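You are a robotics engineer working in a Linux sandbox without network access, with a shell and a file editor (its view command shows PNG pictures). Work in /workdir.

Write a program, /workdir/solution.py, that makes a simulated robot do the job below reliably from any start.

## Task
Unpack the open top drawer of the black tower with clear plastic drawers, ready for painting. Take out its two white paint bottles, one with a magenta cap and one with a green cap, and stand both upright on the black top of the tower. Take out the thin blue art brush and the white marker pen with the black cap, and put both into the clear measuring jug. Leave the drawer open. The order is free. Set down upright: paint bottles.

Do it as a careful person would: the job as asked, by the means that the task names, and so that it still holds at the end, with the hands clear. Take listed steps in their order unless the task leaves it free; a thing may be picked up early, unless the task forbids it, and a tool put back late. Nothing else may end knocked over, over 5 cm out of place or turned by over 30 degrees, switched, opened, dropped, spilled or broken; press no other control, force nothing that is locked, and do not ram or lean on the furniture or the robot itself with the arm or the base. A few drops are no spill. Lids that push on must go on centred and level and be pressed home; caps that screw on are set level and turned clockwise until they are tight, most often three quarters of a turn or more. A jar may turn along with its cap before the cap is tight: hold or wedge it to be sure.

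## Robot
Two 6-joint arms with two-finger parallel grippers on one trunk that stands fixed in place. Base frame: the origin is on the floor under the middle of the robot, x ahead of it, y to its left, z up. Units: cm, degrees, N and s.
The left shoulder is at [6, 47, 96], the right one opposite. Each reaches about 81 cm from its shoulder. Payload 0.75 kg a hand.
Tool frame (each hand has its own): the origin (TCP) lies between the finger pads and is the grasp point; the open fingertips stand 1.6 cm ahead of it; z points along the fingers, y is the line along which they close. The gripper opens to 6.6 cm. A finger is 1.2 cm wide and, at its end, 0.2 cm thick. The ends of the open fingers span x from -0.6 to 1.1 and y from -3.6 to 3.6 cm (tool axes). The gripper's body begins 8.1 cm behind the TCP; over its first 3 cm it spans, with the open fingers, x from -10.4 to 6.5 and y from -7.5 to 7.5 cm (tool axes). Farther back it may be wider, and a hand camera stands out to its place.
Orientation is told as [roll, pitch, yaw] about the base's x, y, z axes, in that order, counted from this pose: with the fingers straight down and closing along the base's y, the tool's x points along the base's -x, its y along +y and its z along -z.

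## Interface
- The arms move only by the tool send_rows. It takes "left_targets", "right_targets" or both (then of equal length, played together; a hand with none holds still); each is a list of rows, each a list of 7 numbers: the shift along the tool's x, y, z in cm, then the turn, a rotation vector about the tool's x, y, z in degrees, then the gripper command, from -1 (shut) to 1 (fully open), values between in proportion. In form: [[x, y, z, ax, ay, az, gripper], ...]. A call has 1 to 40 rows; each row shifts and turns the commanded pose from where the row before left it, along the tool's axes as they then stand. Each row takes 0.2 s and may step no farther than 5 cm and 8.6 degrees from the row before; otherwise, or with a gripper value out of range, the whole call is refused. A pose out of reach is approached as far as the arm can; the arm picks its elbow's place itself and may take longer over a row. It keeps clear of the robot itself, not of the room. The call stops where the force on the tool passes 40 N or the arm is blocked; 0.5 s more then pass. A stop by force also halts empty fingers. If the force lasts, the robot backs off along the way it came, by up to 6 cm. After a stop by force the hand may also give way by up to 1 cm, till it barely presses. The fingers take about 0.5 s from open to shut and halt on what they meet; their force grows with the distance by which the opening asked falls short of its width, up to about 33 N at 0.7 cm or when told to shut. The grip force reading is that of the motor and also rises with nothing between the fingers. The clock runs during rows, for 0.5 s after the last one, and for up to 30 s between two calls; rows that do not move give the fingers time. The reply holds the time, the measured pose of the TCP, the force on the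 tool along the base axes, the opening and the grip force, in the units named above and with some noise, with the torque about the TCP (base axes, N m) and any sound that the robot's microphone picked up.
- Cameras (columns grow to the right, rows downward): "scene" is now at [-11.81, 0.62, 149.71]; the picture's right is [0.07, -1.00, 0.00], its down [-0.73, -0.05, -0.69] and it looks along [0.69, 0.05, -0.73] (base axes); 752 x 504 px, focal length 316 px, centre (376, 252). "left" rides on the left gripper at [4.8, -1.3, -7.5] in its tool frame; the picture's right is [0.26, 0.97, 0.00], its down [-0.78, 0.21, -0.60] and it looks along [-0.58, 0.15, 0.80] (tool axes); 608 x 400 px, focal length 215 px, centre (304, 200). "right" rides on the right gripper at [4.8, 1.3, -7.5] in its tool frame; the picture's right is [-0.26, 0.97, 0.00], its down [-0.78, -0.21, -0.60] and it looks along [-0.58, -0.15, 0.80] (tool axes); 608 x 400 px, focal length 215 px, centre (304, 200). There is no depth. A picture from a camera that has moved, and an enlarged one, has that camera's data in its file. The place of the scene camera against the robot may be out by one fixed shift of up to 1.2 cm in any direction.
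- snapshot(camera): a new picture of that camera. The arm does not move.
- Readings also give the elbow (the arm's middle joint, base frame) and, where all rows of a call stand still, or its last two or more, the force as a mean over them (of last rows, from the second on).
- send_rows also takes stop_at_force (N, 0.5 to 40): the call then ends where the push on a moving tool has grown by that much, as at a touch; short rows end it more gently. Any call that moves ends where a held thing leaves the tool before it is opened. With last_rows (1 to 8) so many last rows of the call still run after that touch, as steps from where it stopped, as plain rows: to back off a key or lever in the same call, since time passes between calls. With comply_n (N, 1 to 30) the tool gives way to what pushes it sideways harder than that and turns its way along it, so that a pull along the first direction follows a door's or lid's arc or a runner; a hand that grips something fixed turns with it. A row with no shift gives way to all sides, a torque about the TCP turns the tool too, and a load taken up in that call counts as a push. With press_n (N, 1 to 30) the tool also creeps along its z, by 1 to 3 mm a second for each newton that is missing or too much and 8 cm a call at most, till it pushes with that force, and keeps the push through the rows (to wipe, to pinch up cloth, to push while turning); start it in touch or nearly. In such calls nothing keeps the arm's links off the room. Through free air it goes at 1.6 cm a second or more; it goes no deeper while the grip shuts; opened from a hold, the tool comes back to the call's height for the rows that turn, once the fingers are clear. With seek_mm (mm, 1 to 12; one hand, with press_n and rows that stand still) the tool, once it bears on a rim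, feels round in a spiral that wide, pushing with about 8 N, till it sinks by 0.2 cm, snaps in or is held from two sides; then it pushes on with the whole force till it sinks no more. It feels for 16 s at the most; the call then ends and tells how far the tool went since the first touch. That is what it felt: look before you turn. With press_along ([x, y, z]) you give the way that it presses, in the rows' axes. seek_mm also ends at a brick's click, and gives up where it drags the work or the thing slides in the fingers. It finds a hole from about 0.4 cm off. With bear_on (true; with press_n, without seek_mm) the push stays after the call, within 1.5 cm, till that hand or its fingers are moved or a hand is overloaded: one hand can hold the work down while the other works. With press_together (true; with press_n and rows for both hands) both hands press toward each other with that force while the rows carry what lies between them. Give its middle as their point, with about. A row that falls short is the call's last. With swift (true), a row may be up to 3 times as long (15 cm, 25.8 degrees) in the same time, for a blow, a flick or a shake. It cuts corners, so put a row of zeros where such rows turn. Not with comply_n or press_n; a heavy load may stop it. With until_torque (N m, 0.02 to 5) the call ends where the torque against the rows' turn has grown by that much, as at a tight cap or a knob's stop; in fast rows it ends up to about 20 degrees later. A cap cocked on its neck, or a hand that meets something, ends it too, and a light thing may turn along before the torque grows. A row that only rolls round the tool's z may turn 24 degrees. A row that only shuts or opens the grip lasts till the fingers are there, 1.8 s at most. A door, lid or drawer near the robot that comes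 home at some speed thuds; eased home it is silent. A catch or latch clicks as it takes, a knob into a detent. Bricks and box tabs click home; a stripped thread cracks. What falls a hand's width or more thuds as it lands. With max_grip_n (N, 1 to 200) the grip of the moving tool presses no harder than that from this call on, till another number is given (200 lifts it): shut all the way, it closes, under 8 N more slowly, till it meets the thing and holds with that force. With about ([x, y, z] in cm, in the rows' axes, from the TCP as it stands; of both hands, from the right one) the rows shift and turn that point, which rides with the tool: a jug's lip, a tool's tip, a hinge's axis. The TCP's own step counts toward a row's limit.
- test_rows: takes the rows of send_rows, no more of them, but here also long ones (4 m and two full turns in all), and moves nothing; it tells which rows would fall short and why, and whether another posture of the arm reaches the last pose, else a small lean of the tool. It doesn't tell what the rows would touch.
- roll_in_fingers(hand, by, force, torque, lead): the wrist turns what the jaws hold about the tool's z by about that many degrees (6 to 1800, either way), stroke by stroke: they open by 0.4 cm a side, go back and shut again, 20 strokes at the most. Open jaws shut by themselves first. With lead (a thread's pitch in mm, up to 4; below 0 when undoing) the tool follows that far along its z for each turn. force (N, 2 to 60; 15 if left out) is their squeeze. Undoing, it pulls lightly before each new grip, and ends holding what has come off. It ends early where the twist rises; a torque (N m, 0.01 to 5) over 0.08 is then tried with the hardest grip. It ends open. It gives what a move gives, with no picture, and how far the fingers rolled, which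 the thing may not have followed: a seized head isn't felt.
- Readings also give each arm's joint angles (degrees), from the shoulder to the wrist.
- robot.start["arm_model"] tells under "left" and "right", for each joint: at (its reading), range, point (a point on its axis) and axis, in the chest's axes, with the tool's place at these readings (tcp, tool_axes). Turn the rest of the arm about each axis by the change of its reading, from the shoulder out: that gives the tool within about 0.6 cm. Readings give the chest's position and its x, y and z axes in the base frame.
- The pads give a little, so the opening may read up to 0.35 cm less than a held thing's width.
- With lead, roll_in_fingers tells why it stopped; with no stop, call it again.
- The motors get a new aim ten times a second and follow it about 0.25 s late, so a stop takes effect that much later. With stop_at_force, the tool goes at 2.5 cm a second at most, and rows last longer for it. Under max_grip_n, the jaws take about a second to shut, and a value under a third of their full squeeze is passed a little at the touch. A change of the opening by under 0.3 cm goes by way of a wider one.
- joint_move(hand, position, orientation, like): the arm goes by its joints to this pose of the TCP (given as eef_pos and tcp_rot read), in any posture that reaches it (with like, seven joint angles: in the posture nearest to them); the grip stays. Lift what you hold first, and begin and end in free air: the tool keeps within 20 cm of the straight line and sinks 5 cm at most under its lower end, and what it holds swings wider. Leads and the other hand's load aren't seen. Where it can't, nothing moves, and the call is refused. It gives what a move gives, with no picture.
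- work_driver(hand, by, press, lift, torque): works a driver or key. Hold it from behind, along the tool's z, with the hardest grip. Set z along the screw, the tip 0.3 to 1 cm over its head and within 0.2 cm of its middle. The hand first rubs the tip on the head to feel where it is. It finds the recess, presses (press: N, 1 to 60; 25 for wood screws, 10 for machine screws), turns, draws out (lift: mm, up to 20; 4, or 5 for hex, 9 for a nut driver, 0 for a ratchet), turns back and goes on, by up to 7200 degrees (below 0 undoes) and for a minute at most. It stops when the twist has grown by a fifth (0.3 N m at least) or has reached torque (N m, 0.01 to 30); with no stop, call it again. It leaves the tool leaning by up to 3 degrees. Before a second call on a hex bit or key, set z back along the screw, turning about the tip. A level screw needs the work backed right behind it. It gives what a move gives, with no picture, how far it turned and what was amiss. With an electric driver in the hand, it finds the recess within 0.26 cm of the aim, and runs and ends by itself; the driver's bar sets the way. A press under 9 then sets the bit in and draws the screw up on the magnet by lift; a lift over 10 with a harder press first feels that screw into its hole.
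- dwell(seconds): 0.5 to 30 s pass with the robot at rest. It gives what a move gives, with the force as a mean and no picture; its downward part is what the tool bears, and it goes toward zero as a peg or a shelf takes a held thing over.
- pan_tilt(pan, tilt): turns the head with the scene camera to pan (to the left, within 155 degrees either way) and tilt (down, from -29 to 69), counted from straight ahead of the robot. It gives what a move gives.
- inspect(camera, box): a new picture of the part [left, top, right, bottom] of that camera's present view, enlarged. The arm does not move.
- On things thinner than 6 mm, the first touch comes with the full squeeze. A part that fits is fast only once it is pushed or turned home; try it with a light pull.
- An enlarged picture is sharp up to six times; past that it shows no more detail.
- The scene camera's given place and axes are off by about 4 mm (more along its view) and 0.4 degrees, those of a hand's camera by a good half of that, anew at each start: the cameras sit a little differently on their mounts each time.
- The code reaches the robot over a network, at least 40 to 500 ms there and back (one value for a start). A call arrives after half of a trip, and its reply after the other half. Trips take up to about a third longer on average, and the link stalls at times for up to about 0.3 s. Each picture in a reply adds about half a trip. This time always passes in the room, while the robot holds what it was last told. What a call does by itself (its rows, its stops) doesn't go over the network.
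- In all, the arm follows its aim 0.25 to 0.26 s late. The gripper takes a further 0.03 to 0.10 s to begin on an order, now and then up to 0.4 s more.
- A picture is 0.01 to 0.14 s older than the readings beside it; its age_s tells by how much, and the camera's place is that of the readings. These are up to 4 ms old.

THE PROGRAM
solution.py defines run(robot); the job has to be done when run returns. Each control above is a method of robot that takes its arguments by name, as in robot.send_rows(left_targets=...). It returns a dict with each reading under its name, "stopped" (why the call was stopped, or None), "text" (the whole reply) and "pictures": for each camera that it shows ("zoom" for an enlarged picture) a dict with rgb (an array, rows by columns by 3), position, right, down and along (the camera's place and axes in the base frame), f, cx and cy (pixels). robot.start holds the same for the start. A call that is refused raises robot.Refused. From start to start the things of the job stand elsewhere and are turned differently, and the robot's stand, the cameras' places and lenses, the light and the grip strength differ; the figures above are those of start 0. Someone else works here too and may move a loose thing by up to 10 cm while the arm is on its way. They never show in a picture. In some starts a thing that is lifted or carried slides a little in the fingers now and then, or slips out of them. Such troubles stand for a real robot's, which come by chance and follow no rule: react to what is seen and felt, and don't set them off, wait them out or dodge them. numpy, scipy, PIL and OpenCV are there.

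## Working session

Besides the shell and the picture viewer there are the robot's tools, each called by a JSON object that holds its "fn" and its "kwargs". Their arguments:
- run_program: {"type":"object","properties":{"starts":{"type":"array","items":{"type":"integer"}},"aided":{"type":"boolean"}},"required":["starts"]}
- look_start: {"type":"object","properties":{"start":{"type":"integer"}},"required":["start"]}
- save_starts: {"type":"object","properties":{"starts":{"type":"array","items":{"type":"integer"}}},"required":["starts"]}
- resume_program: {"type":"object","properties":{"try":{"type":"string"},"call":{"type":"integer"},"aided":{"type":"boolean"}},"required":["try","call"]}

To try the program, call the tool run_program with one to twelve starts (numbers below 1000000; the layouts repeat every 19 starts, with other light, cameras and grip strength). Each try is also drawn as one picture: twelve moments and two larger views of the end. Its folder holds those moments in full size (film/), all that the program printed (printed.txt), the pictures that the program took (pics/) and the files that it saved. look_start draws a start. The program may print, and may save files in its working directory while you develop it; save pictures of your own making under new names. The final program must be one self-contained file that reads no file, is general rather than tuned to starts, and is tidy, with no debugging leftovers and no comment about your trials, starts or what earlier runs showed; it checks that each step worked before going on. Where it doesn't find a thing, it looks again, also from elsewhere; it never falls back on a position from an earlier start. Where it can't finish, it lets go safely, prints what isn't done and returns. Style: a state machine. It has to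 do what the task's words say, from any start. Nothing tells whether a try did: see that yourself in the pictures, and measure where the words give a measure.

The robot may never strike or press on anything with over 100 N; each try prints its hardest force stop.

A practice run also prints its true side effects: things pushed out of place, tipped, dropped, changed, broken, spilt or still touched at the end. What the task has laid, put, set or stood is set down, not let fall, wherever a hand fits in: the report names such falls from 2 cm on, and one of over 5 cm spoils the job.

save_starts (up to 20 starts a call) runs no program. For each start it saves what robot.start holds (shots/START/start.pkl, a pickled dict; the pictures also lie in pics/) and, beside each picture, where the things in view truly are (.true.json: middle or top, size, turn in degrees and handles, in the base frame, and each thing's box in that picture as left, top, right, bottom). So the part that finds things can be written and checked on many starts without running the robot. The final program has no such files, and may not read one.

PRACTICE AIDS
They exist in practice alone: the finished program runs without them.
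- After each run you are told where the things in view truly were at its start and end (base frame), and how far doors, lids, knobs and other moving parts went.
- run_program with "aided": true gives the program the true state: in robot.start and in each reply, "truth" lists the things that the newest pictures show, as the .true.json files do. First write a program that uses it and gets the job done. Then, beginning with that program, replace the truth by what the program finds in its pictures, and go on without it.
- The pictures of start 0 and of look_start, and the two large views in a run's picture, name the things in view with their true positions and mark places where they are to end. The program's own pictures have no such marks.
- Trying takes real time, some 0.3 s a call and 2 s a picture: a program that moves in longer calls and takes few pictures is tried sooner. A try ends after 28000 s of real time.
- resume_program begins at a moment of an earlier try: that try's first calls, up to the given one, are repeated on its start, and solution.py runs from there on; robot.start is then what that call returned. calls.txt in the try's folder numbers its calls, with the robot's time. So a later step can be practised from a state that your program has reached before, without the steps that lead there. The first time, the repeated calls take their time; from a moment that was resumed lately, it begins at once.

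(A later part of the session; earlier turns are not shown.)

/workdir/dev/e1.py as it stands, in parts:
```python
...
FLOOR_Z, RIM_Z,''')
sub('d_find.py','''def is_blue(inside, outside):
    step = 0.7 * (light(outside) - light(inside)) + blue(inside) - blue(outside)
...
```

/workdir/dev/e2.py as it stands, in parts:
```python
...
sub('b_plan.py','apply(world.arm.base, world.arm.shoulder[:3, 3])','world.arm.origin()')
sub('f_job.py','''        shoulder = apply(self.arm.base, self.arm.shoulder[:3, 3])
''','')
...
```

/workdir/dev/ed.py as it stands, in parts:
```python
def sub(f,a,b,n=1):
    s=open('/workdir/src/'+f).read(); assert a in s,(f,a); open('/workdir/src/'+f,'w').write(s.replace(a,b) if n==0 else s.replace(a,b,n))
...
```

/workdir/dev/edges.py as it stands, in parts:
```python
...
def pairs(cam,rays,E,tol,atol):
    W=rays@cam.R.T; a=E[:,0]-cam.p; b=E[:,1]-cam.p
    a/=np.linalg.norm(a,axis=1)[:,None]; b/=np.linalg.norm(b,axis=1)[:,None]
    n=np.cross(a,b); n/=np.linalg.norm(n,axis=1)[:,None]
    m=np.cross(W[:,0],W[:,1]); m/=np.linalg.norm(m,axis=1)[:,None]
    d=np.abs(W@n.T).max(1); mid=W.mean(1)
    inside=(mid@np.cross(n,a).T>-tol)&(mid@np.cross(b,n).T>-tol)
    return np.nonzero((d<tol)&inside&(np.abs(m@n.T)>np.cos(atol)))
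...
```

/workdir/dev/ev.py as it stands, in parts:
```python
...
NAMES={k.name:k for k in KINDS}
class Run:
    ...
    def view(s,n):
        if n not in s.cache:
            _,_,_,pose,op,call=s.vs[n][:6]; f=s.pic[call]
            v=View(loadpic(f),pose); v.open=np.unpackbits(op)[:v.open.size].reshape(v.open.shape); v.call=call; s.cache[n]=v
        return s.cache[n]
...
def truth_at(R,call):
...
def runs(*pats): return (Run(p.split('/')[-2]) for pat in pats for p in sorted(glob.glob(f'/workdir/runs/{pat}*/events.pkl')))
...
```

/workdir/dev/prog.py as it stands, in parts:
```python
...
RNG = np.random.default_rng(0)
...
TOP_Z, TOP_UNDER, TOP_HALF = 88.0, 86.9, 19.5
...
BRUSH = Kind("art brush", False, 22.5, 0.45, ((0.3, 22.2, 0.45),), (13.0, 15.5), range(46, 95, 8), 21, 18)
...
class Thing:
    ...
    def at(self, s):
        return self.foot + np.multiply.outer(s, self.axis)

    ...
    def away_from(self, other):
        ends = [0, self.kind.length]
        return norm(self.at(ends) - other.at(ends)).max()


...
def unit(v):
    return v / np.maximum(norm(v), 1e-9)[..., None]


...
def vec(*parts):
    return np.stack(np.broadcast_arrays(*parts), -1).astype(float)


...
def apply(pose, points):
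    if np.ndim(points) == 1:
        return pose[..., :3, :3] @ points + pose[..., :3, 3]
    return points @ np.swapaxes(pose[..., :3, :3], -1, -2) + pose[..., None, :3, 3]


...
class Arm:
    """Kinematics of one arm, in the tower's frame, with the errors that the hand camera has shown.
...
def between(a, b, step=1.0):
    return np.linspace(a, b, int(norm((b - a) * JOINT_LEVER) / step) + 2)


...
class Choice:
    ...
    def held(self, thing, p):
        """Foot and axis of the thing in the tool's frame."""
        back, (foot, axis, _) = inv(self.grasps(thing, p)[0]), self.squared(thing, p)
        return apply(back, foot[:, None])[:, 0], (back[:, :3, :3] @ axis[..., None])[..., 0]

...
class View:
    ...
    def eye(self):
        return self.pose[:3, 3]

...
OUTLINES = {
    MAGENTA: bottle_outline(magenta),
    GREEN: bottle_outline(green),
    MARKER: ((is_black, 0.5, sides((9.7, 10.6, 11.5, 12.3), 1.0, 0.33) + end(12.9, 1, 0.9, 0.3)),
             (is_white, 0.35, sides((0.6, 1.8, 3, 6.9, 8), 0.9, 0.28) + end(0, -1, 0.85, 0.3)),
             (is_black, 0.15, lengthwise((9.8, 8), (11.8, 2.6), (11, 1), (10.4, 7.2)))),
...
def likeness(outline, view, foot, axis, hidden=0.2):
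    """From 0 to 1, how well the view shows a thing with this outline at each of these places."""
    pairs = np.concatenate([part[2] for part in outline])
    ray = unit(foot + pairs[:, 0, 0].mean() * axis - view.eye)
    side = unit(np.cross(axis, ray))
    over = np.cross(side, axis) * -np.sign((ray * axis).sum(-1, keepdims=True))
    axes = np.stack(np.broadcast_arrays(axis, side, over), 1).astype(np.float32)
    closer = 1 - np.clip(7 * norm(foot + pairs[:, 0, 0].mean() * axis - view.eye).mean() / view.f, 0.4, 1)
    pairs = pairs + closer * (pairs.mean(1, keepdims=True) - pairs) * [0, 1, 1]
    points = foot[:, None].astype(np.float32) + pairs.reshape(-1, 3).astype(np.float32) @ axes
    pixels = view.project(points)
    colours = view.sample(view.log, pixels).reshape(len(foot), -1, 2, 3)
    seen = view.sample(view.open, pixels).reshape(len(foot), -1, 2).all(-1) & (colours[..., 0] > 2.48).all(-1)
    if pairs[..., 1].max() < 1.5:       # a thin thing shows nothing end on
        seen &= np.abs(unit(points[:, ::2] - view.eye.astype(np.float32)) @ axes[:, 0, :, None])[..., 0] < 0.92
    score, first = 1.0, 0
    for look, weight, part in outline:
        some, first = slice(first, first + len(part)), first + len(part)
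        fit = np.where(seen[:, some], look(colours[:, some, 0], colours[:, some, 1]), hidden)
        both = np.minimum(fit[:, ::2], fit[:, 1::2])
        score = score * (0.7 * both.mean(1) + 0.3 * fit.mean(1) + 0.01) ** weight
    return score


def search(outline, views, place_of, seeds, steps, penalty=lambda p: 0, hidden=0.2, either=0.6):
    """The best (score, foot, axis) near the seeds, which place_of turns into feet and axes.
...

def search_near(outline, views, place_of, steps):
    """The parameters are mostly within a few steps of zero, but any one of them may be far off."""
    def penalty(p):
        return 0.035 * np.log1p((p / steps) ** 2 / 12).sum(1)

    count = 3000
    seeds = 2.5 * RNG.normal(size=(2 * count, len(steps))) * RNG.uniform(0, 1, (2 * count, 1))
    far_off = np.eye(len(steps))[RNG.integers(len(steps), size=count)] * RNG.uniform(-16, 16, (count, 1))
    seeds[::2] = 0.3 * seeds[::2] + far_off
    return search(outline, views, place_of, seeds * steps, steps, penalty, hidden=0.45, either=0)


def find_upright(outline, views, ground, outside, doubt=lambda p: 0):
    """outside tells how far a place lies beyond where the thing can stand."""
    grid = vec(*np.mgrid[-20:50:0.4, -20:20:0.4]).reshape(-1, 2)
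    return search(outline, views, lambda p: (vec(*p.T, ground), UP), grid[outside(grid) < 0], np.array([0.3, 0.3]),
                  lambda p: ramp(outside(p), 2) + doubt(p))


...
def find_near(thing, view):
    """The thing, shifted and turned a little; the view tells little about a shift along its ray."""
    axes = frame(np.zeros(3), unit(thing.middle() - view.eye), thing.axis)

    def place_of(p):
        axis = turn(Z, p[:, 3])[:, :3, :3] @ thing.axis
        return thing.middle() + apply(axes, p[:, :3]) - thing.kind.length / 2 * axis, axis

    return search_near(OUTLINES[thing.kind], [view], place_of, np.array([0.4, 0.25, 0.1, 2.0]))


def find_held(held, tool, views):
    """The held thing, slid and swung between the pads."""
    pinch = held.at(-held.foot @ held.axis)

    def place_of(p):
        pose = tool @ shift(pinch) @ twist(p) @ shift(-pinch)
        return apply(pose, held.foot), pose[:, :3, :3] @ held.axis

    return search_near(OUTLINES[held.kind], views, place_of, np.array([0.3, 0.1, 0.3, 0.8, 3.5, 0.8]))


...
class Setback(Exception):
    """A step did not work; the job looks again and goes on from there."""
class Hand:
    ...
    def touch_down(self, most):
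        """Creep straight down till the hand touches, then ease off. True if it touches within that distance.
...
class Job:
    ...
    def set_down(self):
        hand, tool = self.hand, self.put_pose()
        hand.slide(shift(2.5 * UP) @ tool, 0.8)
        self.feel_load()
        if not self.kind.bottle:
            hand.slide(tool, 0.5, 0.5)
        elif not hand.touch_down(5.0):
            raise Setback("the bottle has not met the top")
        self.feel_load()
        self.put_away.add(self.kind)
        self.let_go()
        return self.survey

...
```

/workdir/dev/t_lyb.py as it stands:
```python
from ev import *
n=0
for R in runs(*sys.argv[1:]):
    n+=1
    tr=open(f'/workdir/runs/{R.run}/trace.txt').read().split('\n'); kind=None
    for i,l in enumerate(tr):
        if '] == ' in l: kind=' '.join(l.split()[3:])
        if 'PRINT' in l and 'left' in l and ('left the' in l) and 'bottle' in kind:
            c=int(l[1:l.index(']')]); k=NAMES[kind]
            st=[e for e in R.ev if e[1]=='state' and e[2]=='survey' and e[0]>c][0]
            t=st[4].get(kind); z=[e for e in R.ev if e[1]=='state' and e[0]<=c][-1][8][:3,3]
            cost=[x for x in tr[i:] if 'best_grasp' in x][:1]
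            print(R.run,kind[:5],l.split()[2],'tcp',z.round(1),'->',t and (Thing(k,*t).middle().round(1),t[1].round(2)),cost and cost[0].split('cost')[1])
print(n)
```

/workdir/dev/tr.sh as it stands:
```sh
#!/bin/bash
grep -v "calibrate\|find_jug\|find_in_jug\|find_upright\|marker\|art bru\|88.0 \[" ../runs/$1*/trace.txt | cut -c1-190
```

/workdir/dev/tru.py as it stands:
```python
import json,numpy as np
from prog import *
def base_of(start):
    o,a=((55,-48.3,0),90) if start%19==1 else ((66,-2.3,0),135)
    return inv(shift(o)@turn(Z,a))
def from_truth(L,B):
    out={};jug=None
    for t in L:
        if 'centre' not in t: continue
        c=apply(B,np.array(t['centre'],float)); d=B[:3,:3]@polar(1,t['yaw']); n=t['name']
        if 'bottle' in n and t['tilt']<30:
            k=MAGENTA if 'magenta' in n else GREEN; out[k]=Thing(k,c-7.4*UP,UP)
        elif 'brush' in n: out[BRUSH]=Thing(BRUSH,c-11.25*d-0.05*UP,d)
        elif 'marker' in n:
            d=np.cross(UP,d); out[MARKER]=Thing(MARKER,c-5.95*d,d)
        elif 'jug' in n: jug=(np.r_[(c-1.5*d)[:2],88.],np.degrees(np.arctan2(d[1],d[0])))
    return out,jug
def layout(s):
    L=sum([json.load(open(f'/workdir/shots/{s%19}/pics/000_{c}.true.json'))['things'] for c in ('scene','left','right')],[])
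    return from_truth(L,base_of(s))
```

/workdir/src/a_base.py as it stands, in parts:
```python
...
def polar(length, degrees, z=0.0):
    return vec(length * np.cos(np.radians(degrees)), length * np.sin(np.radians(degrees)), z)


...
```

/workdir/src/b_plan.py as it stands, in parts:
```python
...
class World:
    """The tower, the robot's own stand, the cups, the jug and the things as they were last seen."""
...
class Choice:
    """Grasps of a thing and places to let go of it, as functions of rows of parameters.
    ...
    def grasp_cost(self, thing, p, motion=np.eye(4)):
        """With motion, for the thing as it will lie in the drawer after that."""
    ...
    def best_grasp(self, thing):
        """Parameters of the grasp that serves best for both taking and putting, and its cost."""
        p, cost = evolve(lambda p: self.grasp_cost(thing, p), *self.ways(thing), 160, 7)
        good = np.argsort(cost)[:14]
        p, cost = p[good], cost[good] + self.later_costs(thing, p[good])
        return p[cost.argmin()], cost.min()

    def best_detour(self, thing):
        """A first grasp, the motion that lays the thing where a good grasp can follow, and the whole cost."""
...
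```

```bash
cd /workdir/dev; python3 - <<'E'
from ed import *
between('d_find.py','def search_near(','def find_upright(','''def search_near(outline, views, place_of, steps, loose):
    """The parameters are mostly within a few steps of zero; loose is the chance for each of being far off."""
    def penalty(p):
        return 0.035 * np.log1p((p / steps) ** 2 / 12).sum(1)

    near, far = RNG.normal(size=(2, 8000, len(steps))) * RNG.uniform(0, 2.5, (2, 8000, 1))
    far = 0.3 * far + RNG.uniform(-16, 16, far.shape) * (RNG.uniform(size=far.shape) < loose)
    return search(outline, views, place_of, np.vstack([near[:4000], far]) * steps, steps, penalty, 0.45, 0)


''')
sub('d_find.py','np.array([0.4, 0.25, 0.1, 2.0]))','np.array([0.4, 0.25, 0.1, 2.0]), 0.25)')
sub('d_find.py','''    return search_near(OUTLINES[held.kind], views, place_of, np.array([0.3, 0.1, 0.3, 0.8, 3.5, 0.8]))''',
'''    steps = np.array([0.3, 0.1, 0.3, 0.8, 3.5, 0.8])
    return search_near(OUTLINES[held.kind], views, place_of, steps, np.tile([0.5, 0.06], 3)[[0, 1, 2, 3, 4, 5]])''')
sub('d_find.py','np.tile([0.5, 0.06], 3)[[0, 1, 2, 3, 4, 5]]','[0.5, 0.06, 0.5, 0.06, 0.5, 0.06]')
sub('d_find.py','''    if pairs[..., 1].max() < 1.5:       # a thin thing shows nothing end on
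        seen &= np.abs(unit(points[:, ::2] - view.eye.astype(np.float32)) @ axes[:, 0, :, None])[..., 0] < 0.92
''','''    end_on = (unit(points[:, ::2] - view.eye.astype(np.float32)) @ axes[:, 0, :, None])[..., 0]
    if pairs[..., 1].max() < 1.5:       # a thin thing shows nothing end on
        seen &= np.abs(end_on) < 0.92
    else:                               # a thick one hides its own cap
        seen &= (end_on < 0.85) | (pairs[:, 0, 0] < 12.5)
''')
sub('f_job.py','''        elif not hand.touch_down(5.0):
            raise Setback("the bottle has not met the top")
''','''        elif not hand.touch_down(5.0) or apply(hand.tool, self.held.foot)[2] > TOP_Z + 1.4:
            raise Setback("the bottle has not met the top squarely")
''')
E
python3 build.py; awk 'length>120' prog.py; cat > t_held4.py <<'E'
from ev import *
import prog,prog_old
S={}
for R in runs(*sys.argv[1:]):
    prev=None
    for e in R.ev:
        if e[1]=='state': prev=e
        if e[1]=='find' and (e[2]=='find_held' and prev[7] or e[2]=='find_near'):
            k=NAMES[e[3]]; t=truth_at(R,e[0])[0].get(k); vs=[R.view(i) for i in e[4]]
            if t is None or t.n<e[0]-1: continue
            ts=[t]
            if k is BRUSH: ts=[t,t.other]; ts+=[Thing(k,x.at(k.length),-x.axis) for x in ts]
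            elif not t.sure: continue
            out=[]
            for P in (prog_old,prog):
                kk=[x for x in P.KINDS if x.name==k.name][0]
                r=P.find_held(P.Thing(kk,*prev[7]),prev[8],vs) if e[2]=='find_held' else P.find_near(P.Thing(kk,*prev[4][k.name]),vs[0])
                out+=[r[0],min(Thing(k,*r[1:]).away_from(t) for t in ts)]
            S.setdefault((e[2],'bottle' if k.bottle else k.name),[]).append((*out,R.run,e[0]))
for k,v in S.items():
    a=np.array([x[:4] for x in v]); print(k,len(v),'old',np.percentile(a[:,0],[0,10,50]),np.percentile(a[:,1],[50,90,100]),'new',np.percentile(a[:,2],[0,10,50]),np.percentile(a[:,3],[50,90,100]))
    for x in v:
        if abs(x[1]-x[3])>.8: print('   old %.2f/%.1f new %.2f/%.1f'%x[:4],*x[4:])
E
(OMP_NUM_THREADS=1 python3 t_held4.py 027 029 > /tmp/a.txt 2>&1 &); OMP_NUM_THREADS=1 python3 t_held4.py 023 024_start22 > /tmp/b.txt 2>&1; sleep 20; cat /tmp/a.txt /tmp/b.txt
```

```text
1680 lines
('find_near', 'bottle') 50 old [0.18 0.19 0.68] [0.3  2.62 3.15] new [0.45 0.55 0.68] [0.3  0.89 0.94]
   old 0.19/2.7 new 0.58/0.3 029_start0 58
   old 0.21/2.8 new 0.59/0.9 029_start0 64
   old 0.18/2.6 new 0.59/0.9 029_start0 70
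   old 0.20/2.8 new 0.60/0.9 029_start0 76
   old 0.19/3.1 new 0.60/0.8 029_start0 82
   old 0.19/3.1 new 0.60/0.9 029_start0 100
('find_held', 'bottle') 63 old [0.46 0.51 0.57] [ 0.58  1.23 11.55] new [0.46 0.51 0.57] [ 0.59  1.23 11.65]
   old 0.52/3.8 new 0.59/1.4 029_start0 39
('find_near', 'marker pen') 13 old [0.55 0.75 0.83] [0.3  0.46 0.67] new [0.54 0.78 0.83] [0.29 0.54 0.68]
('find_held', 'marker pen') 36 old [0.41 0.48 0.54] [0.62 0.89 1.79] new [0.41 0.48 0.54] [0.62 1.   1.75]
('find_near', 'art brush') 23 old [0.2  0.54 0.96] [0.61 3.92 9.64] new [0.24 0.54 0.96] [0.69 3.77 8.89]
   old 0.20/9.6 new 0.24/5.7 027_start230 102
   old 0.51/6.7 new 0.50/8.9 027_start238 108
('find_held', 'art brush') 37 old [0.5  0.56 0.63] [0.8  1.46 1.89] new [0.5  0.56 0.63] [0.77 1.47 1.93]
('find_near', 'bottle') 37 old [0.41 0.61 0.7 ] [0.28 0.92 1.45] new [0.41 0.61 0.7 ] [0.27 0.88 1.46]
('find_held', 'bottle') 65 old [0.46 0.49 0.55] [0.58 1.13 2.16] new [0.46 0.5  0.55] [0.61 1.08 2.2 ]
   old 0.48/2.0 new 0.54/0.6 023_start206 52
('find_near', 'marker pen') 17 old [0.63 0.79 0.86] [0.23 0.32 0.41] new [0.63 0.79 0.86] [0.26 0.39 0.73]
('find_held', 'marker pen') 51 old [0.3  0.44 0.52] [0.61 1.01 4.38] new [0.3  0.44 0.52] [0.58 0.99 4.35]
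('find_near', 'art brush') 24 old [0.5  0.69 0.9 ] [0.67 1.38 6.33] new [0.5  0.69 0.91] [0.67 1.37 6.32]
('find_held', 'art brush') 52 old [0.42 0.52 0.58] [0.85 1.3  6.11] new [0.48 0.52 0.59] [0.82 1.2  5.99]
   old 0.52/1.4 new 0.52/2.3 023_start210 153
   old 0.42/5.2 new 0.51/0.7 024_start221 162
```

```bash
cd /workdir/dev; sed -i "s/and 'bottle' in kind:/and ('bottle' in kind)==('b' in sys.argv):/" t_lyb.py; python3 t_lyb.py 01 02 | cut -c1-160; cat > t_lys.py <<'E'
import sys,importlib,numpy as np
from tru import base_of
P=importlib.import_module(sys.argv[1]); np.set_printoptions(precision=1,suppress=True,linewidth=200)
K=getattr(P,sys.argv[2]); poses=[]
for d in (0.4+K.rest,2.5,4,5.5):
    poses+=[(30,-18+d,0),(30,18-d,180),(47.2-d,0,90),(9.8+d,0,90)]
poses+=[(30,-18+K.length/2*np.sin(np.radians(a))+1.2,a) for a in (15,30,45)]
for x,y,yaw in poses:
    o='%.1f %.1f %.0f:'%(x,y,yaw)
    for pull in (0,2.1):
        arm=P.Arm('left',base_of(0)); w=P.World(arm,P.OPEN_FRONT+pull); w.jug=P.vec(8,0,88); w.handles=[90]; w.cups=[P.vec(-8.7,1,88),P.vec(-8.7,-10,88)]
        a=P.polar(1,yaw); b=P.Thing(K,P.vec(x+pull,y,66.5+K.rest)-K.length/2*a,a); w.things={K:b}
        c=P.Choice(w,K,None); p,cost=c.best_grasp(b)
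        if cost>12 and x<22.5 and not pull: continue
        o+=' pull %.0f cost %.1f s %.0f ang %.0f spin %.2f'%(pull,cost,p[1],p[2],p[4])
        if cost>10:
            p,m,whole=c.best_detour(b)
            o+=' | detour %.1f (first %.1f) s %.0f ang %.0f spin %.2f room %.1f'%(whole,c.grasp_cost(b,p[None])[0],p[1],p[2],p[4],p[5])
        break
    print(o,flush=True)
E
(OMP_NUM_THREADS=1 python3 t_lys.py prog MARKER > /tmp/a.txt 2>&1 &) ; OMP_NUM_THREADS=1 timeout 500 python3 t_lys.py prog BRUSH > /tmp/b.txt 2>&1; cat /tmp/a.txt; echo; cat /tmp/b.txt
```

```text
012_start16 art b set_down: tcp [ 13.2 -10.1 101. ] -> None []
013_start18 art b carry: tcp [32.   3.8 76.7] -> (array([27. , 10.5, 67. ]), array([ 0.96, -0.29,  0.  ]))  3.5
013_start26 art b carry: tcp [29.1 -3.6 76.3] -> (array([27. , -2.4, 67. ]), array([-0.66,  0.75,  0.  ]))  5.7
013_start36 art b carry: tcp [29.  -0.1 76.4] -> (array([23.4, -2.9, 67. ]), array([0.65, 0.76, 0.  ]))  3.9
017_start26 art b carry: tcp [34.5 -3.1 83.3] -> (array([31.2, -0.6, 67. ]), array([-0.72,  0.69,  0.  ]))  5.5
021_start96 marke take: tcp [30.   8.1 70.9] -> None  11.2
021_start96 marke survey: tcp [30.   8.1 71. ] -> (array([34. , 10.8, 67.4]), array([-0.83, -0.56,  0.  ]))  11.2
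022_start107 art b carry: tcp [ 16.3   3.2 119.4] -> (array([43. ,  4.2, 67. ]), array([-0.05,  1.  ,  0.  ]))  20.2
022_start107 art b carry: tcp [29.6  3.2 84.2] -> (array([35.5,  3.1, 67. ]), array([-0.39,  0.92,  0.  ]))  5.1
022_start125 art b take: tcp [21.1 -9.6 68.7] -> (array([17.3, -7.5, 67. ]), array([-0.51,  0.86,  0.  ]))  24.0
023_start200 art b carry: tcp [ 15.8   2.9 114.6] -> None  28.9
024_start215 art b take: tcp [32.2 -9.5 69.7] -> (array([ 24.8, -12.6,  67. ]), array([-0.93, -0.38,  0.  ]))  15.5
024_start217 art b carry: tcp [31.1 -2.  75.6] -> (array([25.5, -1.5, 67. ]), array([ 0.99, -0.12,  0.  ]))  5.3
024_start219 art b carry: tcp [31.1 -5.  83. ] -> (array([32.6, -3.2, 67. ]), array([ 0.03, -1.  ,  0.  ]))  7.2
027_start231 art b carry: tcp [31.2 -7.3 85.1] -> (array([34.9, -3.8, 67. ]), array([-0.65, -0.76,  0.  ]))  4.1
101
30.0 -16.6 0: pull 0 cost 91.1 s 11 ang 73 spin 0.27 | detour 90.6 (first 73.2) s 8 ang 90 spin 0.26 room 3.4
30.0 16.6 180: pull 0 cost 94.5 s 11 ang 79 spin -0.26 | detour 91.4 (first 73.6) s 4 ang 88 spin 0.26 room 3.4
45.9 0.0 90: pull 0 cost 149.0 s 11 ang 61 spin 0.28 | detour 149.2 (first 131.5) s 10 ang 62 spin 0.27 room 2.9
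11.2 0.0 90: pull 2 cost inf s 11 ang 37 spin -0.82 | detour inf (first inf) s 11 ang 68 spin -0.54 room 1.7
30.0 -15.5 0: pull 0 cost 93.9 s 11 ang 73 spin 0.02 | detour 82.4 (first 65.3) s 10 ang 90 spin 0.57 room 1.2
30.0 15.5 180: pull 0 cost 87.3 s 11 ang 79 spin -0.58 | detour 83.0 (first 65.0) s 10 ang 90 spin -0.57 room 1.2
44.7 0.0 90: pull 0 cost 143.4 s 11 ang 67 spin -0.02 | detour 115.5 (first 96.7) s 7 ang 51 spin -0.70 room 1.2
12.3 0.0 90: pull 2 cost 308.1 s 11 ang 79 spin -1.00 | detour 271.3 (first 254.2) s 11 ang 89 spin -1.00 room 1.2
30.0 -14.0 0: pull 0 cost 43.6 s 11 ang 79 spin 1.00 | detour 40.7 (first 23.2) s 11 ang 90 spin 1.00 room 1.7
30.0 14.0 180: pull 0 cost 44.5 s 11 ang 79 spin -1.00 | detour 40.8 (first 23.2) s 11 ang 90 spin -1.00 room 1.7
43.2 0.0 90: pull 0 cost 45.0 s 11 ang 79 spin 1.00 | detour 39.9 (first 23.2) s 11 ang 90 spin 1.00 room 1.7
13.8 0.0 90: pull 2 cost 55.1 s 11 ang 79 spin -1.00 | detour 51.0 (first 33.4) s 11 ang 89 spin -1.00 room 1.7
30.0 -12.5 0: pull 0 cost 23.6 s 11 ang 79 spin 1.00 | detour 22.5 (first 5.0) s 11 ang 90 spin 1.00 room 2.6
30.0 12.5 180: pull 0 cost 23.8 s 11 ang 73 spin -1.00 | detour 22.8 (first 5.0) s 11 ang 90 spin -1.00 room 2.6
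41.7 0.0 90: pull 0 cost 22.2 s 11 ang 73 spin -1.00 | detour 21.9 (first 5.0) s 11 ang 90 spin 1.00 room 2.6
15.3 0.0 90: pull 2 cost 23.9 s 11 ang 73 spin -1.00 | detour 24.8 (first 8.0) s 7 ang 75 spin -1.00 room 2.7
30.0 -15.1 15: pull 0 cost 26.2 s 11 ang 73 spin 1.00 | detour 28.9 (first 11.3) s 11 ang 69 spin 1.00 room 1.9
30.0 -13.6 30: pull 0 cost 16.8 s 11 ang 73 spin 0.54 | detour 19.2 (first 1.5) s 11 ang 73 spin 0.57 room 3.4
30.0 -12.2 45: pull 0 cost 16.9 s 11 ang 67 spin 0.31 | detour 16.7 (first 0.4) s 11 ang 81 spin 0.13 room 3.4

30.0 -17.1 0: pull 0 cost 86.4 s 16 ang 78 spin 0.33 | detour 85.9 (first 81.9) s 9 ang 74 spin 0.33 room 3.4
30.0 17.1 180: pull 0 cost 96.1 s 16 ang 86 spin -0.34 | detour 86.3 (first 82.5) s 9 ang 88 spin 0.34 room 3.4
46.4 0.0 90: pull 0 cost 140.5 s 13 ang 54 spin 0.32 | detour 101.2 (first 96.1) s 19 ang 73 spin -0.33 room 2.9
10.7 0.0 90: pull 2 cost inf s 13 ang 46 spin -0.04 | detour inf (first inf) s 7 ang 63 spin -0.50 room 2.2
30.0 -15.5 0: pull 0 cost 56.2 s 13 ang 62 spin 1.00 | detour 38.3 (first 33.4) s 6 ang 50 spin 1.00 room 1.2
30.0 15.5 180: pull 0 cost 60.4 s 13 ang 62 spin -1.00 | detour 41.1 (first 35.7) s 6 ang 50 spin -1.00 room 1.6
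44.7 0.0 90: pull 0 cost 50.4 s 13 ang 54 spin 1.00 | detour 37.4 (first 32.9) s 6 ang 50 spin 1.00 room 1.2
12.3 0.0 90: pull 2 cost 70.5 s 16 ang 62 spin -1.00 | detour 47.0 (first 43.1) s 6 ang 56 spin -1.00 room 1.5
30.0 -14.0 0: pull 0 cost 20.2 s 16 ang 70 spin 1.00 | detour 18.6 (first 13.7) s 6 ang 50 spin 0.96 room 2.1
30.0 14.0 180: pull 0 cost 26.8 s 13 ang 62 spin -1.00 | detour 19.2 (first 14.8) s 6 ang 58 spin 1.00 room 2.1
43.2 0.0 90: pull 0 cost 18.8 s 16 ang 70 spin 1.00 | detour 18.0 (first 13.3) s 6 ang 50 spin 0.93 room 2.2
13.8 0.0 90: pull 2 cost 22.7 s 16 ang 70 spin -1.00 | detour 18.9 (first 15.1) s 10 ang 56 spin -1.00 room 2.1
30.0 -12.5 0: pull 0 cost 12.0 s 16 ang 78 spin 0.92 | detour 12.9 (first 8.7) s 11 ang 78 spin 0.93 room 3.0
30.0 12.5 180: pull 0 cost 14.7 s 16 ang 94 spin 0.97 | detour 12.9 (first 8.6) s 6 ang 65 spin 0.85 room 2.9
41.7 0.0 90: pull 0 cost 10.9 s 16 ang 70 spin 0.87 | detour 11.6 (first 7.7) s 6 ang 50 spin 0.63 room 2.9
15.3 0.0 90: pull 2 cost 12.6 s 16 ang 70 spin -1.00 | detour 12.7 (first 9.1) s 9 ang 60 spin -0.81 room 2.9
30.0 -13.9 15: pull 0 cost 10.5 s 16 ang 70 spin 0.88 | detour 9.8 (first 5.9) s 19 ang 81 spin 0.72 room 2.8
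30.0 -11.2 30: pull 0 cost 4.0 s 16 ang 78 spin 0.09
30.0 -8.8 45: pull 0 cost 3.4 s 16 ang 70 spin 0.12
```

{"fn": "run_program", "kwargs": {"starts": [0,5,7,9,13,16], "aided": true}}

```text
start 0: the program ran to its end; ended at 250 s after 85 calls; force stops 0; side effects: none; picture: runs/030_start0/film.png
truly, at the start (base frame, cm): magenta paint bottle middle [37.8, 4.4, 73.9], turned -125.0 degrees; plastic drawer tower top top [66.0, -2.3, 88.0], turned -135.0 degrees; sea green paint bottle middle [47.9, 33.7, 73.9], turned 80.0 degrees; art brush middle [50.1, 23.3, 67.0], turned 133.0 degrees; measuring jug middle [63.2, 10.8, 95.2], turned -33.0 degrees; marker pen middle [34.7, 20.5, 67.5], turned 135.0 degrees; lid middle [47.9, 33.7, 80.8], turned 80.0 degrees
truly, at the end (base frame, cm): magenta paint bottle middle [48.3, -2.5, 95.4], turned -76.0 degrees; sea green paint bottle middle [53.2, 4.2, 95.4], turned -15.0 degrees; art brush middle [54.0, 27.9, 67.0], turned 158.0 degrees; measuring jug middle [63.2, 10.8, 95.2], turned -33.0 degrees; marker pen middle [34.8, 20.4, 67.5], turned 135.0 degrees; lid middle [53.2, 4.2, 102.2], turned -15.0 degrees; lid middle [48.3, -2.5, 102.2], turned -76.0 degrees; tower's top drawer middle [45.7, 17.9, 72.9], slid to 27.84 (shut 0.0, open 30.4); marker cap middle [31.3, 16.7, 67.5], turned 135.0 degrees
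truly, parts that move: tower's top drawer slides from 0 (shut) to 304 (open) mm: 280 at the start, 275.3 to 280 on the way, 278.4 at the end; tower's second drawer slides from 0 (shut) to 304 (open) mm: 0 at the start, 0 to 0 on the way, 0 at the end
spoil (19.856492795370883, -14.2) 2.4003441497326903 [[-145.71   -0.06    3.      2.09]] [12.99]
Not done: marker pen, art brush

start 5: the program ran to its end; ended at 442 s after 149 calls; force stops 0; side effects: none; picture: runs/030_start5/film.png
truly, at the start (base frame, cm): magenta paint bottle middle [37.1, 5.9, 73.9], turned 170.0 degrees; plastic drawer tower top top [66.0, -2.3, 88.0], turned -135.0 degrees; sea green paint bottle middle [40.5, 31.3, 73.9], turned -37.0 degrees; art brush middle [57.1, 18.0, 67.0], turned 148.0 degrees; measuring jug middle [55.4, -0.6, 95.2], turned -135.0 degrees; marker pen middle [34.7, 20.5, 67.5], turned 135.0 degrees; lid middle [40.5, 31.3, 80.8], turned -37.0 degrees; lid middle [37.1, 5.9, 80.8], turned 170.0 degrees
truly, at the end (base frame, cm): magenta paint bottle middle [64.3, 15.7, 95.4], turned -103.0 degrees; sea green paint bottle middle [45.1, -2.4, 95.4], turned -144.0 degrees; art brush middle [56.7, 18.4, 67.0], turned 148.0 degrees; measuring jug middle [55.4, -0.6, 95.2], turned -135.0 degrees; marker pen middle [34.7, 20.5, 67.5], turned 135.0 degrees; lid middle [64.3, 15.7, 102.2], turned -103.0 degrees; tower's top drawer middle [45.6, 18.1, 72.9], slid to 28.01 (shut 0.0, open 30.4); lid middle [45.1, -2.4, 102.2], turned -144.0 degrees; marker cap middle [31.2, 16.8, 67.5], turned 135.0 degrees
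truly, parts that move: tower's top drawer slides from 0 (shut) to 304 (open) mm: 280 at the start, 276.6 to 298.3 on the way, 280.1 at the end; tower's second drawer slides from 0 (shut) to 304 (open) mm: 0 at the start, 0 to 0 on the way, 0 at the end; tower's third drawer slides from 0 (shut) to 304 (open) mm: 0 at the start, 0 to 0 on the way, 0 at the end
spoil (26.48702780006048, -14.2) 1.4245241994248947 [[-124.07   -0.15    1.13    8.  ]] [9.36]
spoil (np.float64(13.5), -8.93840671284558) 87.87220579810207 [[-33.77   0.42   0.06   1.72]] [13.78]
Not done: marker pen, art brush

start 7: the program ran to its end; ended at 510 s after 184 calls; force stops 0; side effects: none; picture: runs/030_start7/film.png
truly, at the start (base frame, cm): magenta paint bottle middle [42.1, 2.3, 73.9], turned 123.0 degrees; plastic drawer tower top top [66.0, -2.3, 88.0], turned -135.0 degrees; sea green paint bottle middle [54.4, 30.8, 73.9], turned 19.0 degrees; art brush middle [48.4, 18.0, 67.0], turned -87.0 degrees; measuring jug middle [56.7, 1.9, 95.2], turned 161.0 degrees; marker pen middle [34.7, 20.5, 67.5], turned 135.0 degrees
truly, at the end (base frame, cm): magenta paint bottle middle [66.3, 14.2, 95.4], turned 112.0 degrees; plastic drawer tower top top [66.0, -2.3, 88.0], turned -135.0 degrees; sea green paint bottle middle [46.5, -3.5, 95.4], turned -56.0 degrees; art brush middle [48.5, 18.0, 67.0], turned -87.0 degrees; measuring jug middle [56.7, 1.9, 95.2], turned 161.0 degrees; marker pen middle [34.8, 20.4, 67.5], turned 135.0 degrees; lid middle [46.5, -3.5, 102.2], turned -56.0 degrees; lid middle [66.3, 14.2, 102.2], turned 112.0 degrees; tower's top drawer middle [45.7, 18.0, 72.9], slid to 27.88 (shut 0.0, open 30.4); marker cap middle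 [31.3, 16.7, 67.5], turned 135.0 degrees
truly, parts that move: tower's top drawer slides from 0 (shut) to 304 (open) mm: 280 at the start, 278.8 to 301 on the way, 278.8 at the end; tower's second drawer slides from 0 (shut) to 304 (open) mm: 0 at the start, 0 to 0 on the way, 0 at the end; tower's third drawer slides from 0 (shut) to 304 (open) mm: 0 at the start, 0 to 0 on the way, 0 at the end
spoil (26.405859397300656, 14.2) -0.05156228897159079 [[-35.81   0.01  -0.69   1.45]] [4.6]
spoil (np.float64(13.550000000000004), -8.765458051569606) 83.0214990939878 [[-32.87   0.4    0.19   2.11]] [7.85]
carry: stopped in row 10 (left hand): the held thing left the tool; the commanded pose is now the measured one
Not done: marker pen, art brush

start 9: the program ran to its end; ended at 438 s after 142 calls; force stops 2, the hardest at 43 N; side effects: none; picture: runs/030_start9/film.png
truly, at the start (base frame, cm): magenta paint bottle middle [45.2, 10.3, 73.9], turned 156.0 degrees; sea green paint bottle middle [51.6, 21.9, 73.9], turned -65.0 degrees; art brush middle [41.3, 19.1, 67.0], turned -136.0 degrees; measuring jug middle [52.9, -1.6, 95.2], turned -130.0 degrees; marker pen middle [34.7, 20.5, 67.5], turned 135.0 degrees
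truly, at the end (base frame, cm): magenta paint bottle middle [63.5, 12.6, 95.4], turned 151.0 degrees; sea green paint bottle middle [45.5, -2.7, 95.4], turned -134.0 degrees; art brush middle [41.8, 18.7, 67.0], turned -124.0 degrees; measuring jug middle [52.9, -1.6, 95.2], turned -130.0 degrees; marker pen middle [37.7, 18.2, 67.5], turned 160.0 degrees; lid middle [45.5, -2.7, 102.2], turned -134.0 degrees; lid middle [63.5, 12.6, 102.2], turned 151.0 degrees; tower's top drawer middle [45.9, 17.7, 72.9], slid to 27.55 (shut 0.0, open 30.4)
truly, parts that move: tower's top drawer slides from 0 (shut) to 304 (open) mm: 280 at the start, 275 to 280 on the way, 275.5 at the end; tower's second drawer slides from 0 (shut) to 304 (open) mm: 0 at the start, 0 to 0 on the way, 0 at the end
spoil (np.float64(43.400000000000006), -0.28123166595514526) 270.072202715821 [[116.91  -1.47   2.81   2.02]] [11.22]
spoil (np.float64(43.2), 4.556554180908828) 266.0353949209193 [[-58.95  -0.96   1.55   1.44]] [7.46]
take: stopped in row 3 (left hand): the force on the tool passed its limit at 43 N (the readings are from after the stop); the commanded pose is now the measured one
survey: stopped in row 9 (left hand): the held thing left the tool; the commanded pose is now the measured one
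take: stopped in row 3 (left hand): the force on the tool passed its limit at 40 N (the readings are from after the stop); the commanded pose is now the measured one
Not done: marker pen, art brush

start 13: the program ran to its end; ended at 481 s after 153 calls; force stops 0; side effects: none; picture: runs/030_start13/film.png
truly, at the start (base frame, cm): magenta paint bottle middle [40.2, 4.8, 73.9], turned 74.0 degrees; sea green paint bottle middle [54.2, 30.1, 73.9], turned -57.0 degrees; art brush middle [58.1, 15.2, 67.0], turned 66.0 degrees; measuring jug middle [51.9, -1.3, 95.2], turned -100.0 degrees; marker pen middle [34.7, 20.5, 67.5], turned 135.0 degrees
truly, at the end (base frame, cm): magenta paint bottle middle [63.1, 12.6, 95.4], turned 129.0 degrees; plastic drawer tower top top [66.0, -2.3, 88.0], turned -135.0 degrees; sea green paint bottle middle [66.4, 19.3, 95.4], turned 161.0 degrees; art brush middle [57.9, 15.3, 67.0], turned 66.0 degrees; measuring jug middle [51.9, -1.3, 95.2], turned -100.0 degrees; marker pen middle [35.5, 21.5, 67.5], turned 135.0 degrees; lid middle [66.4, 19.3, 102.2], turned 161.0 degrees; lid middle [63.1, 12.6, 102.2], turned 129.0 degrees; tower's top drawer middle [45.5, 18.2, 72.9], slid to 28.15 (shut 0.0, open 30.4); marker cap middle [32.0, 17.8, 67.5], turned 135.0 degrees
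truly, parts that move: tower's top drawer slides from 0 (shut) to 304 (open) mm: 280 at the start, 278.1 to 303.7 on the way, 281.5 at the end; tower's second drawer slides from 0 (shut) to 304 (open) mm: 0 at the start, 0 to 0 on the way, 0 at the end; tower's third drawer slides from 0 (shut) to 304 (open) mm: 0 at the start, 0 to 0 on the way, 0 at the end
spoil (32.984016639663636, 14.2) 180.08573990018698 [[-146.08    0.95   -0.69    2.16]] [8.31]
spoil (np.float64(13.450000000000003), -8.445394466492317) 92.75446237992799 [[-24.47   0.54   0.49   2.79]] [6.64]
Not done: marker pen, art brush

start 16: the program ran to its end; ended at 539 s after 185 calls; force stops 0; side effects: none; picture: runs/030_start16/film.png
truly, at the start (base frame, cm): magenta paint bottle middle [38.5, 7.2, 73.9], turned 10.0 degrees; plastic drawer tower top top [66.0, -2.3, 88.0], turned -135.0 degrees; sea green paint bottle middle [46.7, 37.1, 73.9], turned -157.0 degrees; art brush middle [52.8, 14.0, 67.0], turned 151.0 degrees; measuring jug middle [64.6, 12.3, 95.2], turned -152.0 degrees; marker pen middle [34.7, 20.5, 67.5], turned 135.0 degrees; lid middle [38.5, 7.2, 80.8], turned 10.0 degrees
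truly, at the end (base frame, cm): magenta paint bottle middle [52.4, -1.6, 95.4], turned 54.0 degrees; sea green paint bottle middle [45.6, -2.7, 95.4], turned 128.0 degrees; art brush middle [52.6, 14.1, 67.0], turned 151.0 degrees; measuring jug middle [64.6, 12.3, 95.2], turned -152.0 degrees; marker pen middle [34.6, 20.6, 67.5], turned 135.0 degrees; tower's top drawer middle [45.5, 18.2, 72.9], slid to 28.17 (shut 0.0, open 30.4); lid middle [45.6, -2.7, 102.2], turned 128.0 degrees; lid middle [52.4, -1.6, 102.2], turned 54.0 degrees
truly, parts that move: tower's top drawer slides from 0 (shut) to 304 (open) mm: 280 at the start, 279.1 to 297.6 on the way, 281.7 at the end; tower's second drawer slides from 0 (shut) to 304 (open) mm: 0 at the start, 0 to 0 on the way, 0 at the end
spoil (23.653889596484753, 14.2) 1.6144336769725947 [[-38.94  -0.46  -0.81   1.37]] [4.96]
carry: stopped in row 13 (left hand): the held thing left the tool; the commanded pose is now the measured one
spoil (20.650589454769133, -14.2) 1.6083433045796074 [[-126.72   -1.36    1.07    2.11]] [12.51]
Not done: marker pen, art brush
```

```bash
cd /workdir/dev; ./tr.sh 030_start9 | sed -n '/spoil/,$p' | grep -v "find_lying\|== " | cut -c1-200 | sed -n 12,60p; cat lg2.py
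```

```text
[44]    end release tcp [27.59  9.09 75.83] q [-33.9  45.3  87.7 -44.4  52.    2.4] gap 5.54 front 47.2 cpu 0.1
[48]    end survey tcp [ 44.27  -8.65 105.56] q [ -8.    0.1  93.2 -21.2  86.1  54. ] gap 6.6 front 47.2 cpu 4.7
[48]    best_grasp [ 1.    8.   79.    0.95 -0.41  2.93 -0.9 ] cost 3.2
[50]    end approach tcp [24.1   7.27 74.8 ] q [-40.9  42.5  91.9 -21.5  26.8 158.1] gap 6.6 front 47.2 cpu 3.8
[51]    find_near magenta [9] 0.89 [15.99  2.4  69.13] [0.75 0.67 0.  ]
[51]    end take_aim tcp [23.95  7.13 74.84] q [-40.9  42.5  91.9 -21.5  26.8 158.1] gap 6.6 front 47.2 cpu 0.4
[58]    end take tcp [21.89  7.74 72.41] q [-41.6  48.2  86.5 -23.3  25.2 159.3] gap 4.9 front 47.2 cpu 0.1 held [ 7.76 -0.    1.68] [-0.98 -0.   -0.19]
[58]    best_put [  0.78  -0.57 -21.97  -0.4   -0.63   1.01] cost 1.2
[59]    end carry tcp [23.91  2.56 95.77] q [-21.1  27.3  94.5 -77.5  60.8 112.2] gap 4.82 front 47.2 cpu 1.7 held [ 7.76 -0.    1.68] [-0.98 -0.   -0.19]
[61]    find_held magenta [10, 11] 0.78 [25.73  1.45 88.13] [-0.19  0.13  0.97]
[61]    end check_load tcp [24.    2.56 95.56] q [-21.1  27.3  94.5 -77.5  60.8 112.2] gap 4.82 front 47.2 cpu 1.2 held [ 7.6  -0.16  1.34] [-0.98  0.   -0.21]
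[61]    best_put [  0.8   -0.56 -22.18  -0.55   1.     1.61] cost 1.2
[62]    end carry tcp [12.62 -9.28 99.28] q [ -22.    35.7   80.8 -111.9   31.5  122.3] gap 4.82 front 47.2 cpu 1.2 held [ 7.6  -0.16  1.34] [-0.98  0.   -0.21]
[64]    find_held magenta [12, 13] 0.78 [12.82 -9.26 91.32] [ 0.01 -0.01  1.  ]
[64]    end check_load tcp [12.64 -9.35 99.27] q [ -22.    35.7   80.8 -111.9   31.5  122.3] gap 4.82 front 47.2 cpu 1.0 held [ 7.81 -0.12  1.52] [-0.98  0.   -0.22]
[70]    touch True from 98.88 to 95.99 tips 95.17 foot [12.47 -8.93 88.04]
[73]    end set_down tcp [17.64 -9.7  99.25] q [ -19.    28.3   93.9 -115.9   36.3  129.3] gap 6.62 front 47.2 cpu 0.1
[76]    end survey tcp [ 47.53  -8.96 105.86] q [ -3.   -6.2 100.4 -23.9  84.2  60.7] gap 6.62 front 47.0 cpu 3.8
[76]    best_grasp [ 1.   14.3  71.    0.52 -0.3   3.03  0.37] cost 5.1
[78]    end approach tcp [29.69 -3.52 84.82] q [ -51.8   34.7  114.5  103.6   59.6 -146.7] gap 6.1 front 47.0 cpu 2.1
[79]    find_near green p [16] 0.73 [27.08 -7.29 66.5 ] [0. 0. 1.]
[79]    end take_aim tcp [29.71 -3.54 84.83] q [ -51.8   34.7  114.5  103.6   59.6 -146.7] gap 6.1 front 47.0 cpu 0.3
[83]    end take tcp [27.26 -7.38 83.45] q [ -45.8   39.1  108.8  108.6   56.2 -147.1] gap 2.64 front 47.0 cpu 0.0 held [13.32 -0.    4.64] [-0.95 -0.   -0.33]
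[83] PRINT spoil (np.float64(43.2), 4.556554180908828) 266.0353949209193 [[-58.95  -0.96   1.55   1.44]] [7.46]
[87]    end carry tcp [39.25 -1.69 77.01] q [-27.7  49.7  76.8  -6.8  89.1 -70.7] gap 5.23 front 47.0 cpu 1.5
[91]    end survey tcp [ 44.78  -8.29 105.69] q [ -8.1  -2.5  96.  -21.3  83.7  53.3] gap 6.59 front 47.050000000000004 cpu 3.9
[91]    best_grasp [ 0.    8.   79.    0.75  0.55  1.2   0.95] cost 31.6
[91]    best_detour [ 0.   13.6  97.49  0.33  0.51  1.26  0.53] cost 21.0
[93]    end approach tcp [40.46  9.82 74.97] q [-44.7  42.9  92.3  -6.9  71.7 -85.5] gap 4.42 front 47.050000000000004 cpu 12.8
[94]    find_near green p [19] 0.62 [40.95 -3.91 69.44] [0.07 1.   0.  ]
[94]    end take_aim tcp [40.41 10.1  75.09] q [-44.7  42.9  92.3  -6.9  71.7 -85.5] gap 4.42 front 47.050000000000004 cpu 0.3
[97]    end take tcp [41.54  9.52 71.1 ] q [-44.5  46.4  95.2  -5.8  64.2 -83.5] gap 4.91 front 47.050000000000004 cpu 0.0
[97] PRINT take: stopped in row 3 (left hand): the force on the tool passed its limit at 43 N (the readings are from after the stop); the commanded pose is now the measured one
[97]    end recover tcp [41.54  9.52 71.1 ] q [-44.5  46.4  95.2  -5.8  64.2 -83.5] gap 4.91 front 47.050000000000004 cpu 0.0
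[98]    end survey tcp [37.97  7.88 77.95] q [-41.3  37.7  93.   -7.5  68.3 -74.9] gap 4.42 front 47.050000000000004 cpu 1.0
[98] PRINT survey: stopped in row 9 (left hand): the held thing left the tool; the commanded pose is now the measured one
[98]    end recover tcp [37.97  7.88 77.95] q [-41.3  37.7  93.   -7.5  68.3 -74.9] gap 4.42 front 47.050000000000004 cpu 0.0
[102]    end survey tcp [ 42.81   2.54 109.77] q [-35.6  -5.7  89.8  -2.4  88.7  11.9] gap 6.58 front 46.95 cpu 3.8
[102]    best_grasp [ 1.    6.   79.    1.   -0.47  3.4   0.08] cost 10.1
[102]    best_detour [ 1.    5.17 83.17  0.03 -0.46  3.4   0.3 ] cost 13.1
[104]    end approach tcp [38.94  8.05 75.4 ] q [-40.   42.9  90.9 -10.3  70.9 -83.7] gap 6.58 front 46.95 cpu 13.2
[105]    find_near green p [22] 0.65 [40.75 14.12 68.11] [ 0.07 -1.    0.  ]
[105]    end take_aim tcp [38.86  8.03 75.41] q [-40.   42.9  90.9 -10.3  70.9 -83.7] gap 6.58 front 46.95 cpu 0.4
[105]    best_grasp [ 1.    6.   87.    0.54 -0.43  3.3   0.65] cost 13.8
[105]    best_detour [ 1.    2.5  74.25  0.69 -0.49  2.76  0.15] cost 14.5
[107]    end approach tcp [38.83  7.69 74.96] q [-42.8  41.3  93.5  -3.6  66.1 -90.2] gap 6.58 front 46.95 cpu 14.4
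[108]    find_near green p [23] 0.73 [40.74 13.96 68.2 ] [ 0.06 -1.    0.  ]
[108]    end take_aim tcp [38.82  7.7  74.97] q [-42.8  41.3  93.5  -3.6  66.1 -90.2] gap 6.58 front 46.95 cpu 0.5
[111]    end take tcp [40.53  7.78 69.42] q [-42.8  47.3  96.1  -3.9  58.  -89.7] gap 6.48 front 46.95 cpu 0.0
from ev import *
np.set_printoptions(precision=2,suppress=True,linewidth=200)
R=Run(sys.argv[1]); a,b=int(sys.argv[2]),int(sys.argv[3]); h='right' if R.start%19==1 else 'left'
st=[e for e in R.ev if e[1]=='state' and e[0]>=a][0]; arm=Arm(h,st[10]); arm.errors=st[9]
for n,name,k,r in R.log:
    if a<=n<=b and name=='send_rows':
        rows=np.array(k[h+'_targets']); q=arm.joints(r); t=arm.tool(q); g=r[h+'_grip_width']
        tips=apply(t,np.array([[x,y*(g/2+.2),1.6] for x in(-.2,.5) for y in (-1,1)]))
        d=[x['now'] for x in r.get('truth') or [] if x['name']=="tower's top drawer"]
        print(n,'t%.0f'%r['time_s'],len(rows),'P' if 'press_n' in k else ' ','g%.2f'%rows[-1,6],'tcp',t[:3,3],'z',t[:3,2],'y',t[:3,1],'tip',tips[tips[:,2].argmin()],'q',q.round(1),'F',(st[10][:3,:3]@np.array(r[h+'_force'])).round(0),'w',g,d,(r['stopped'] or '')[:20])
```

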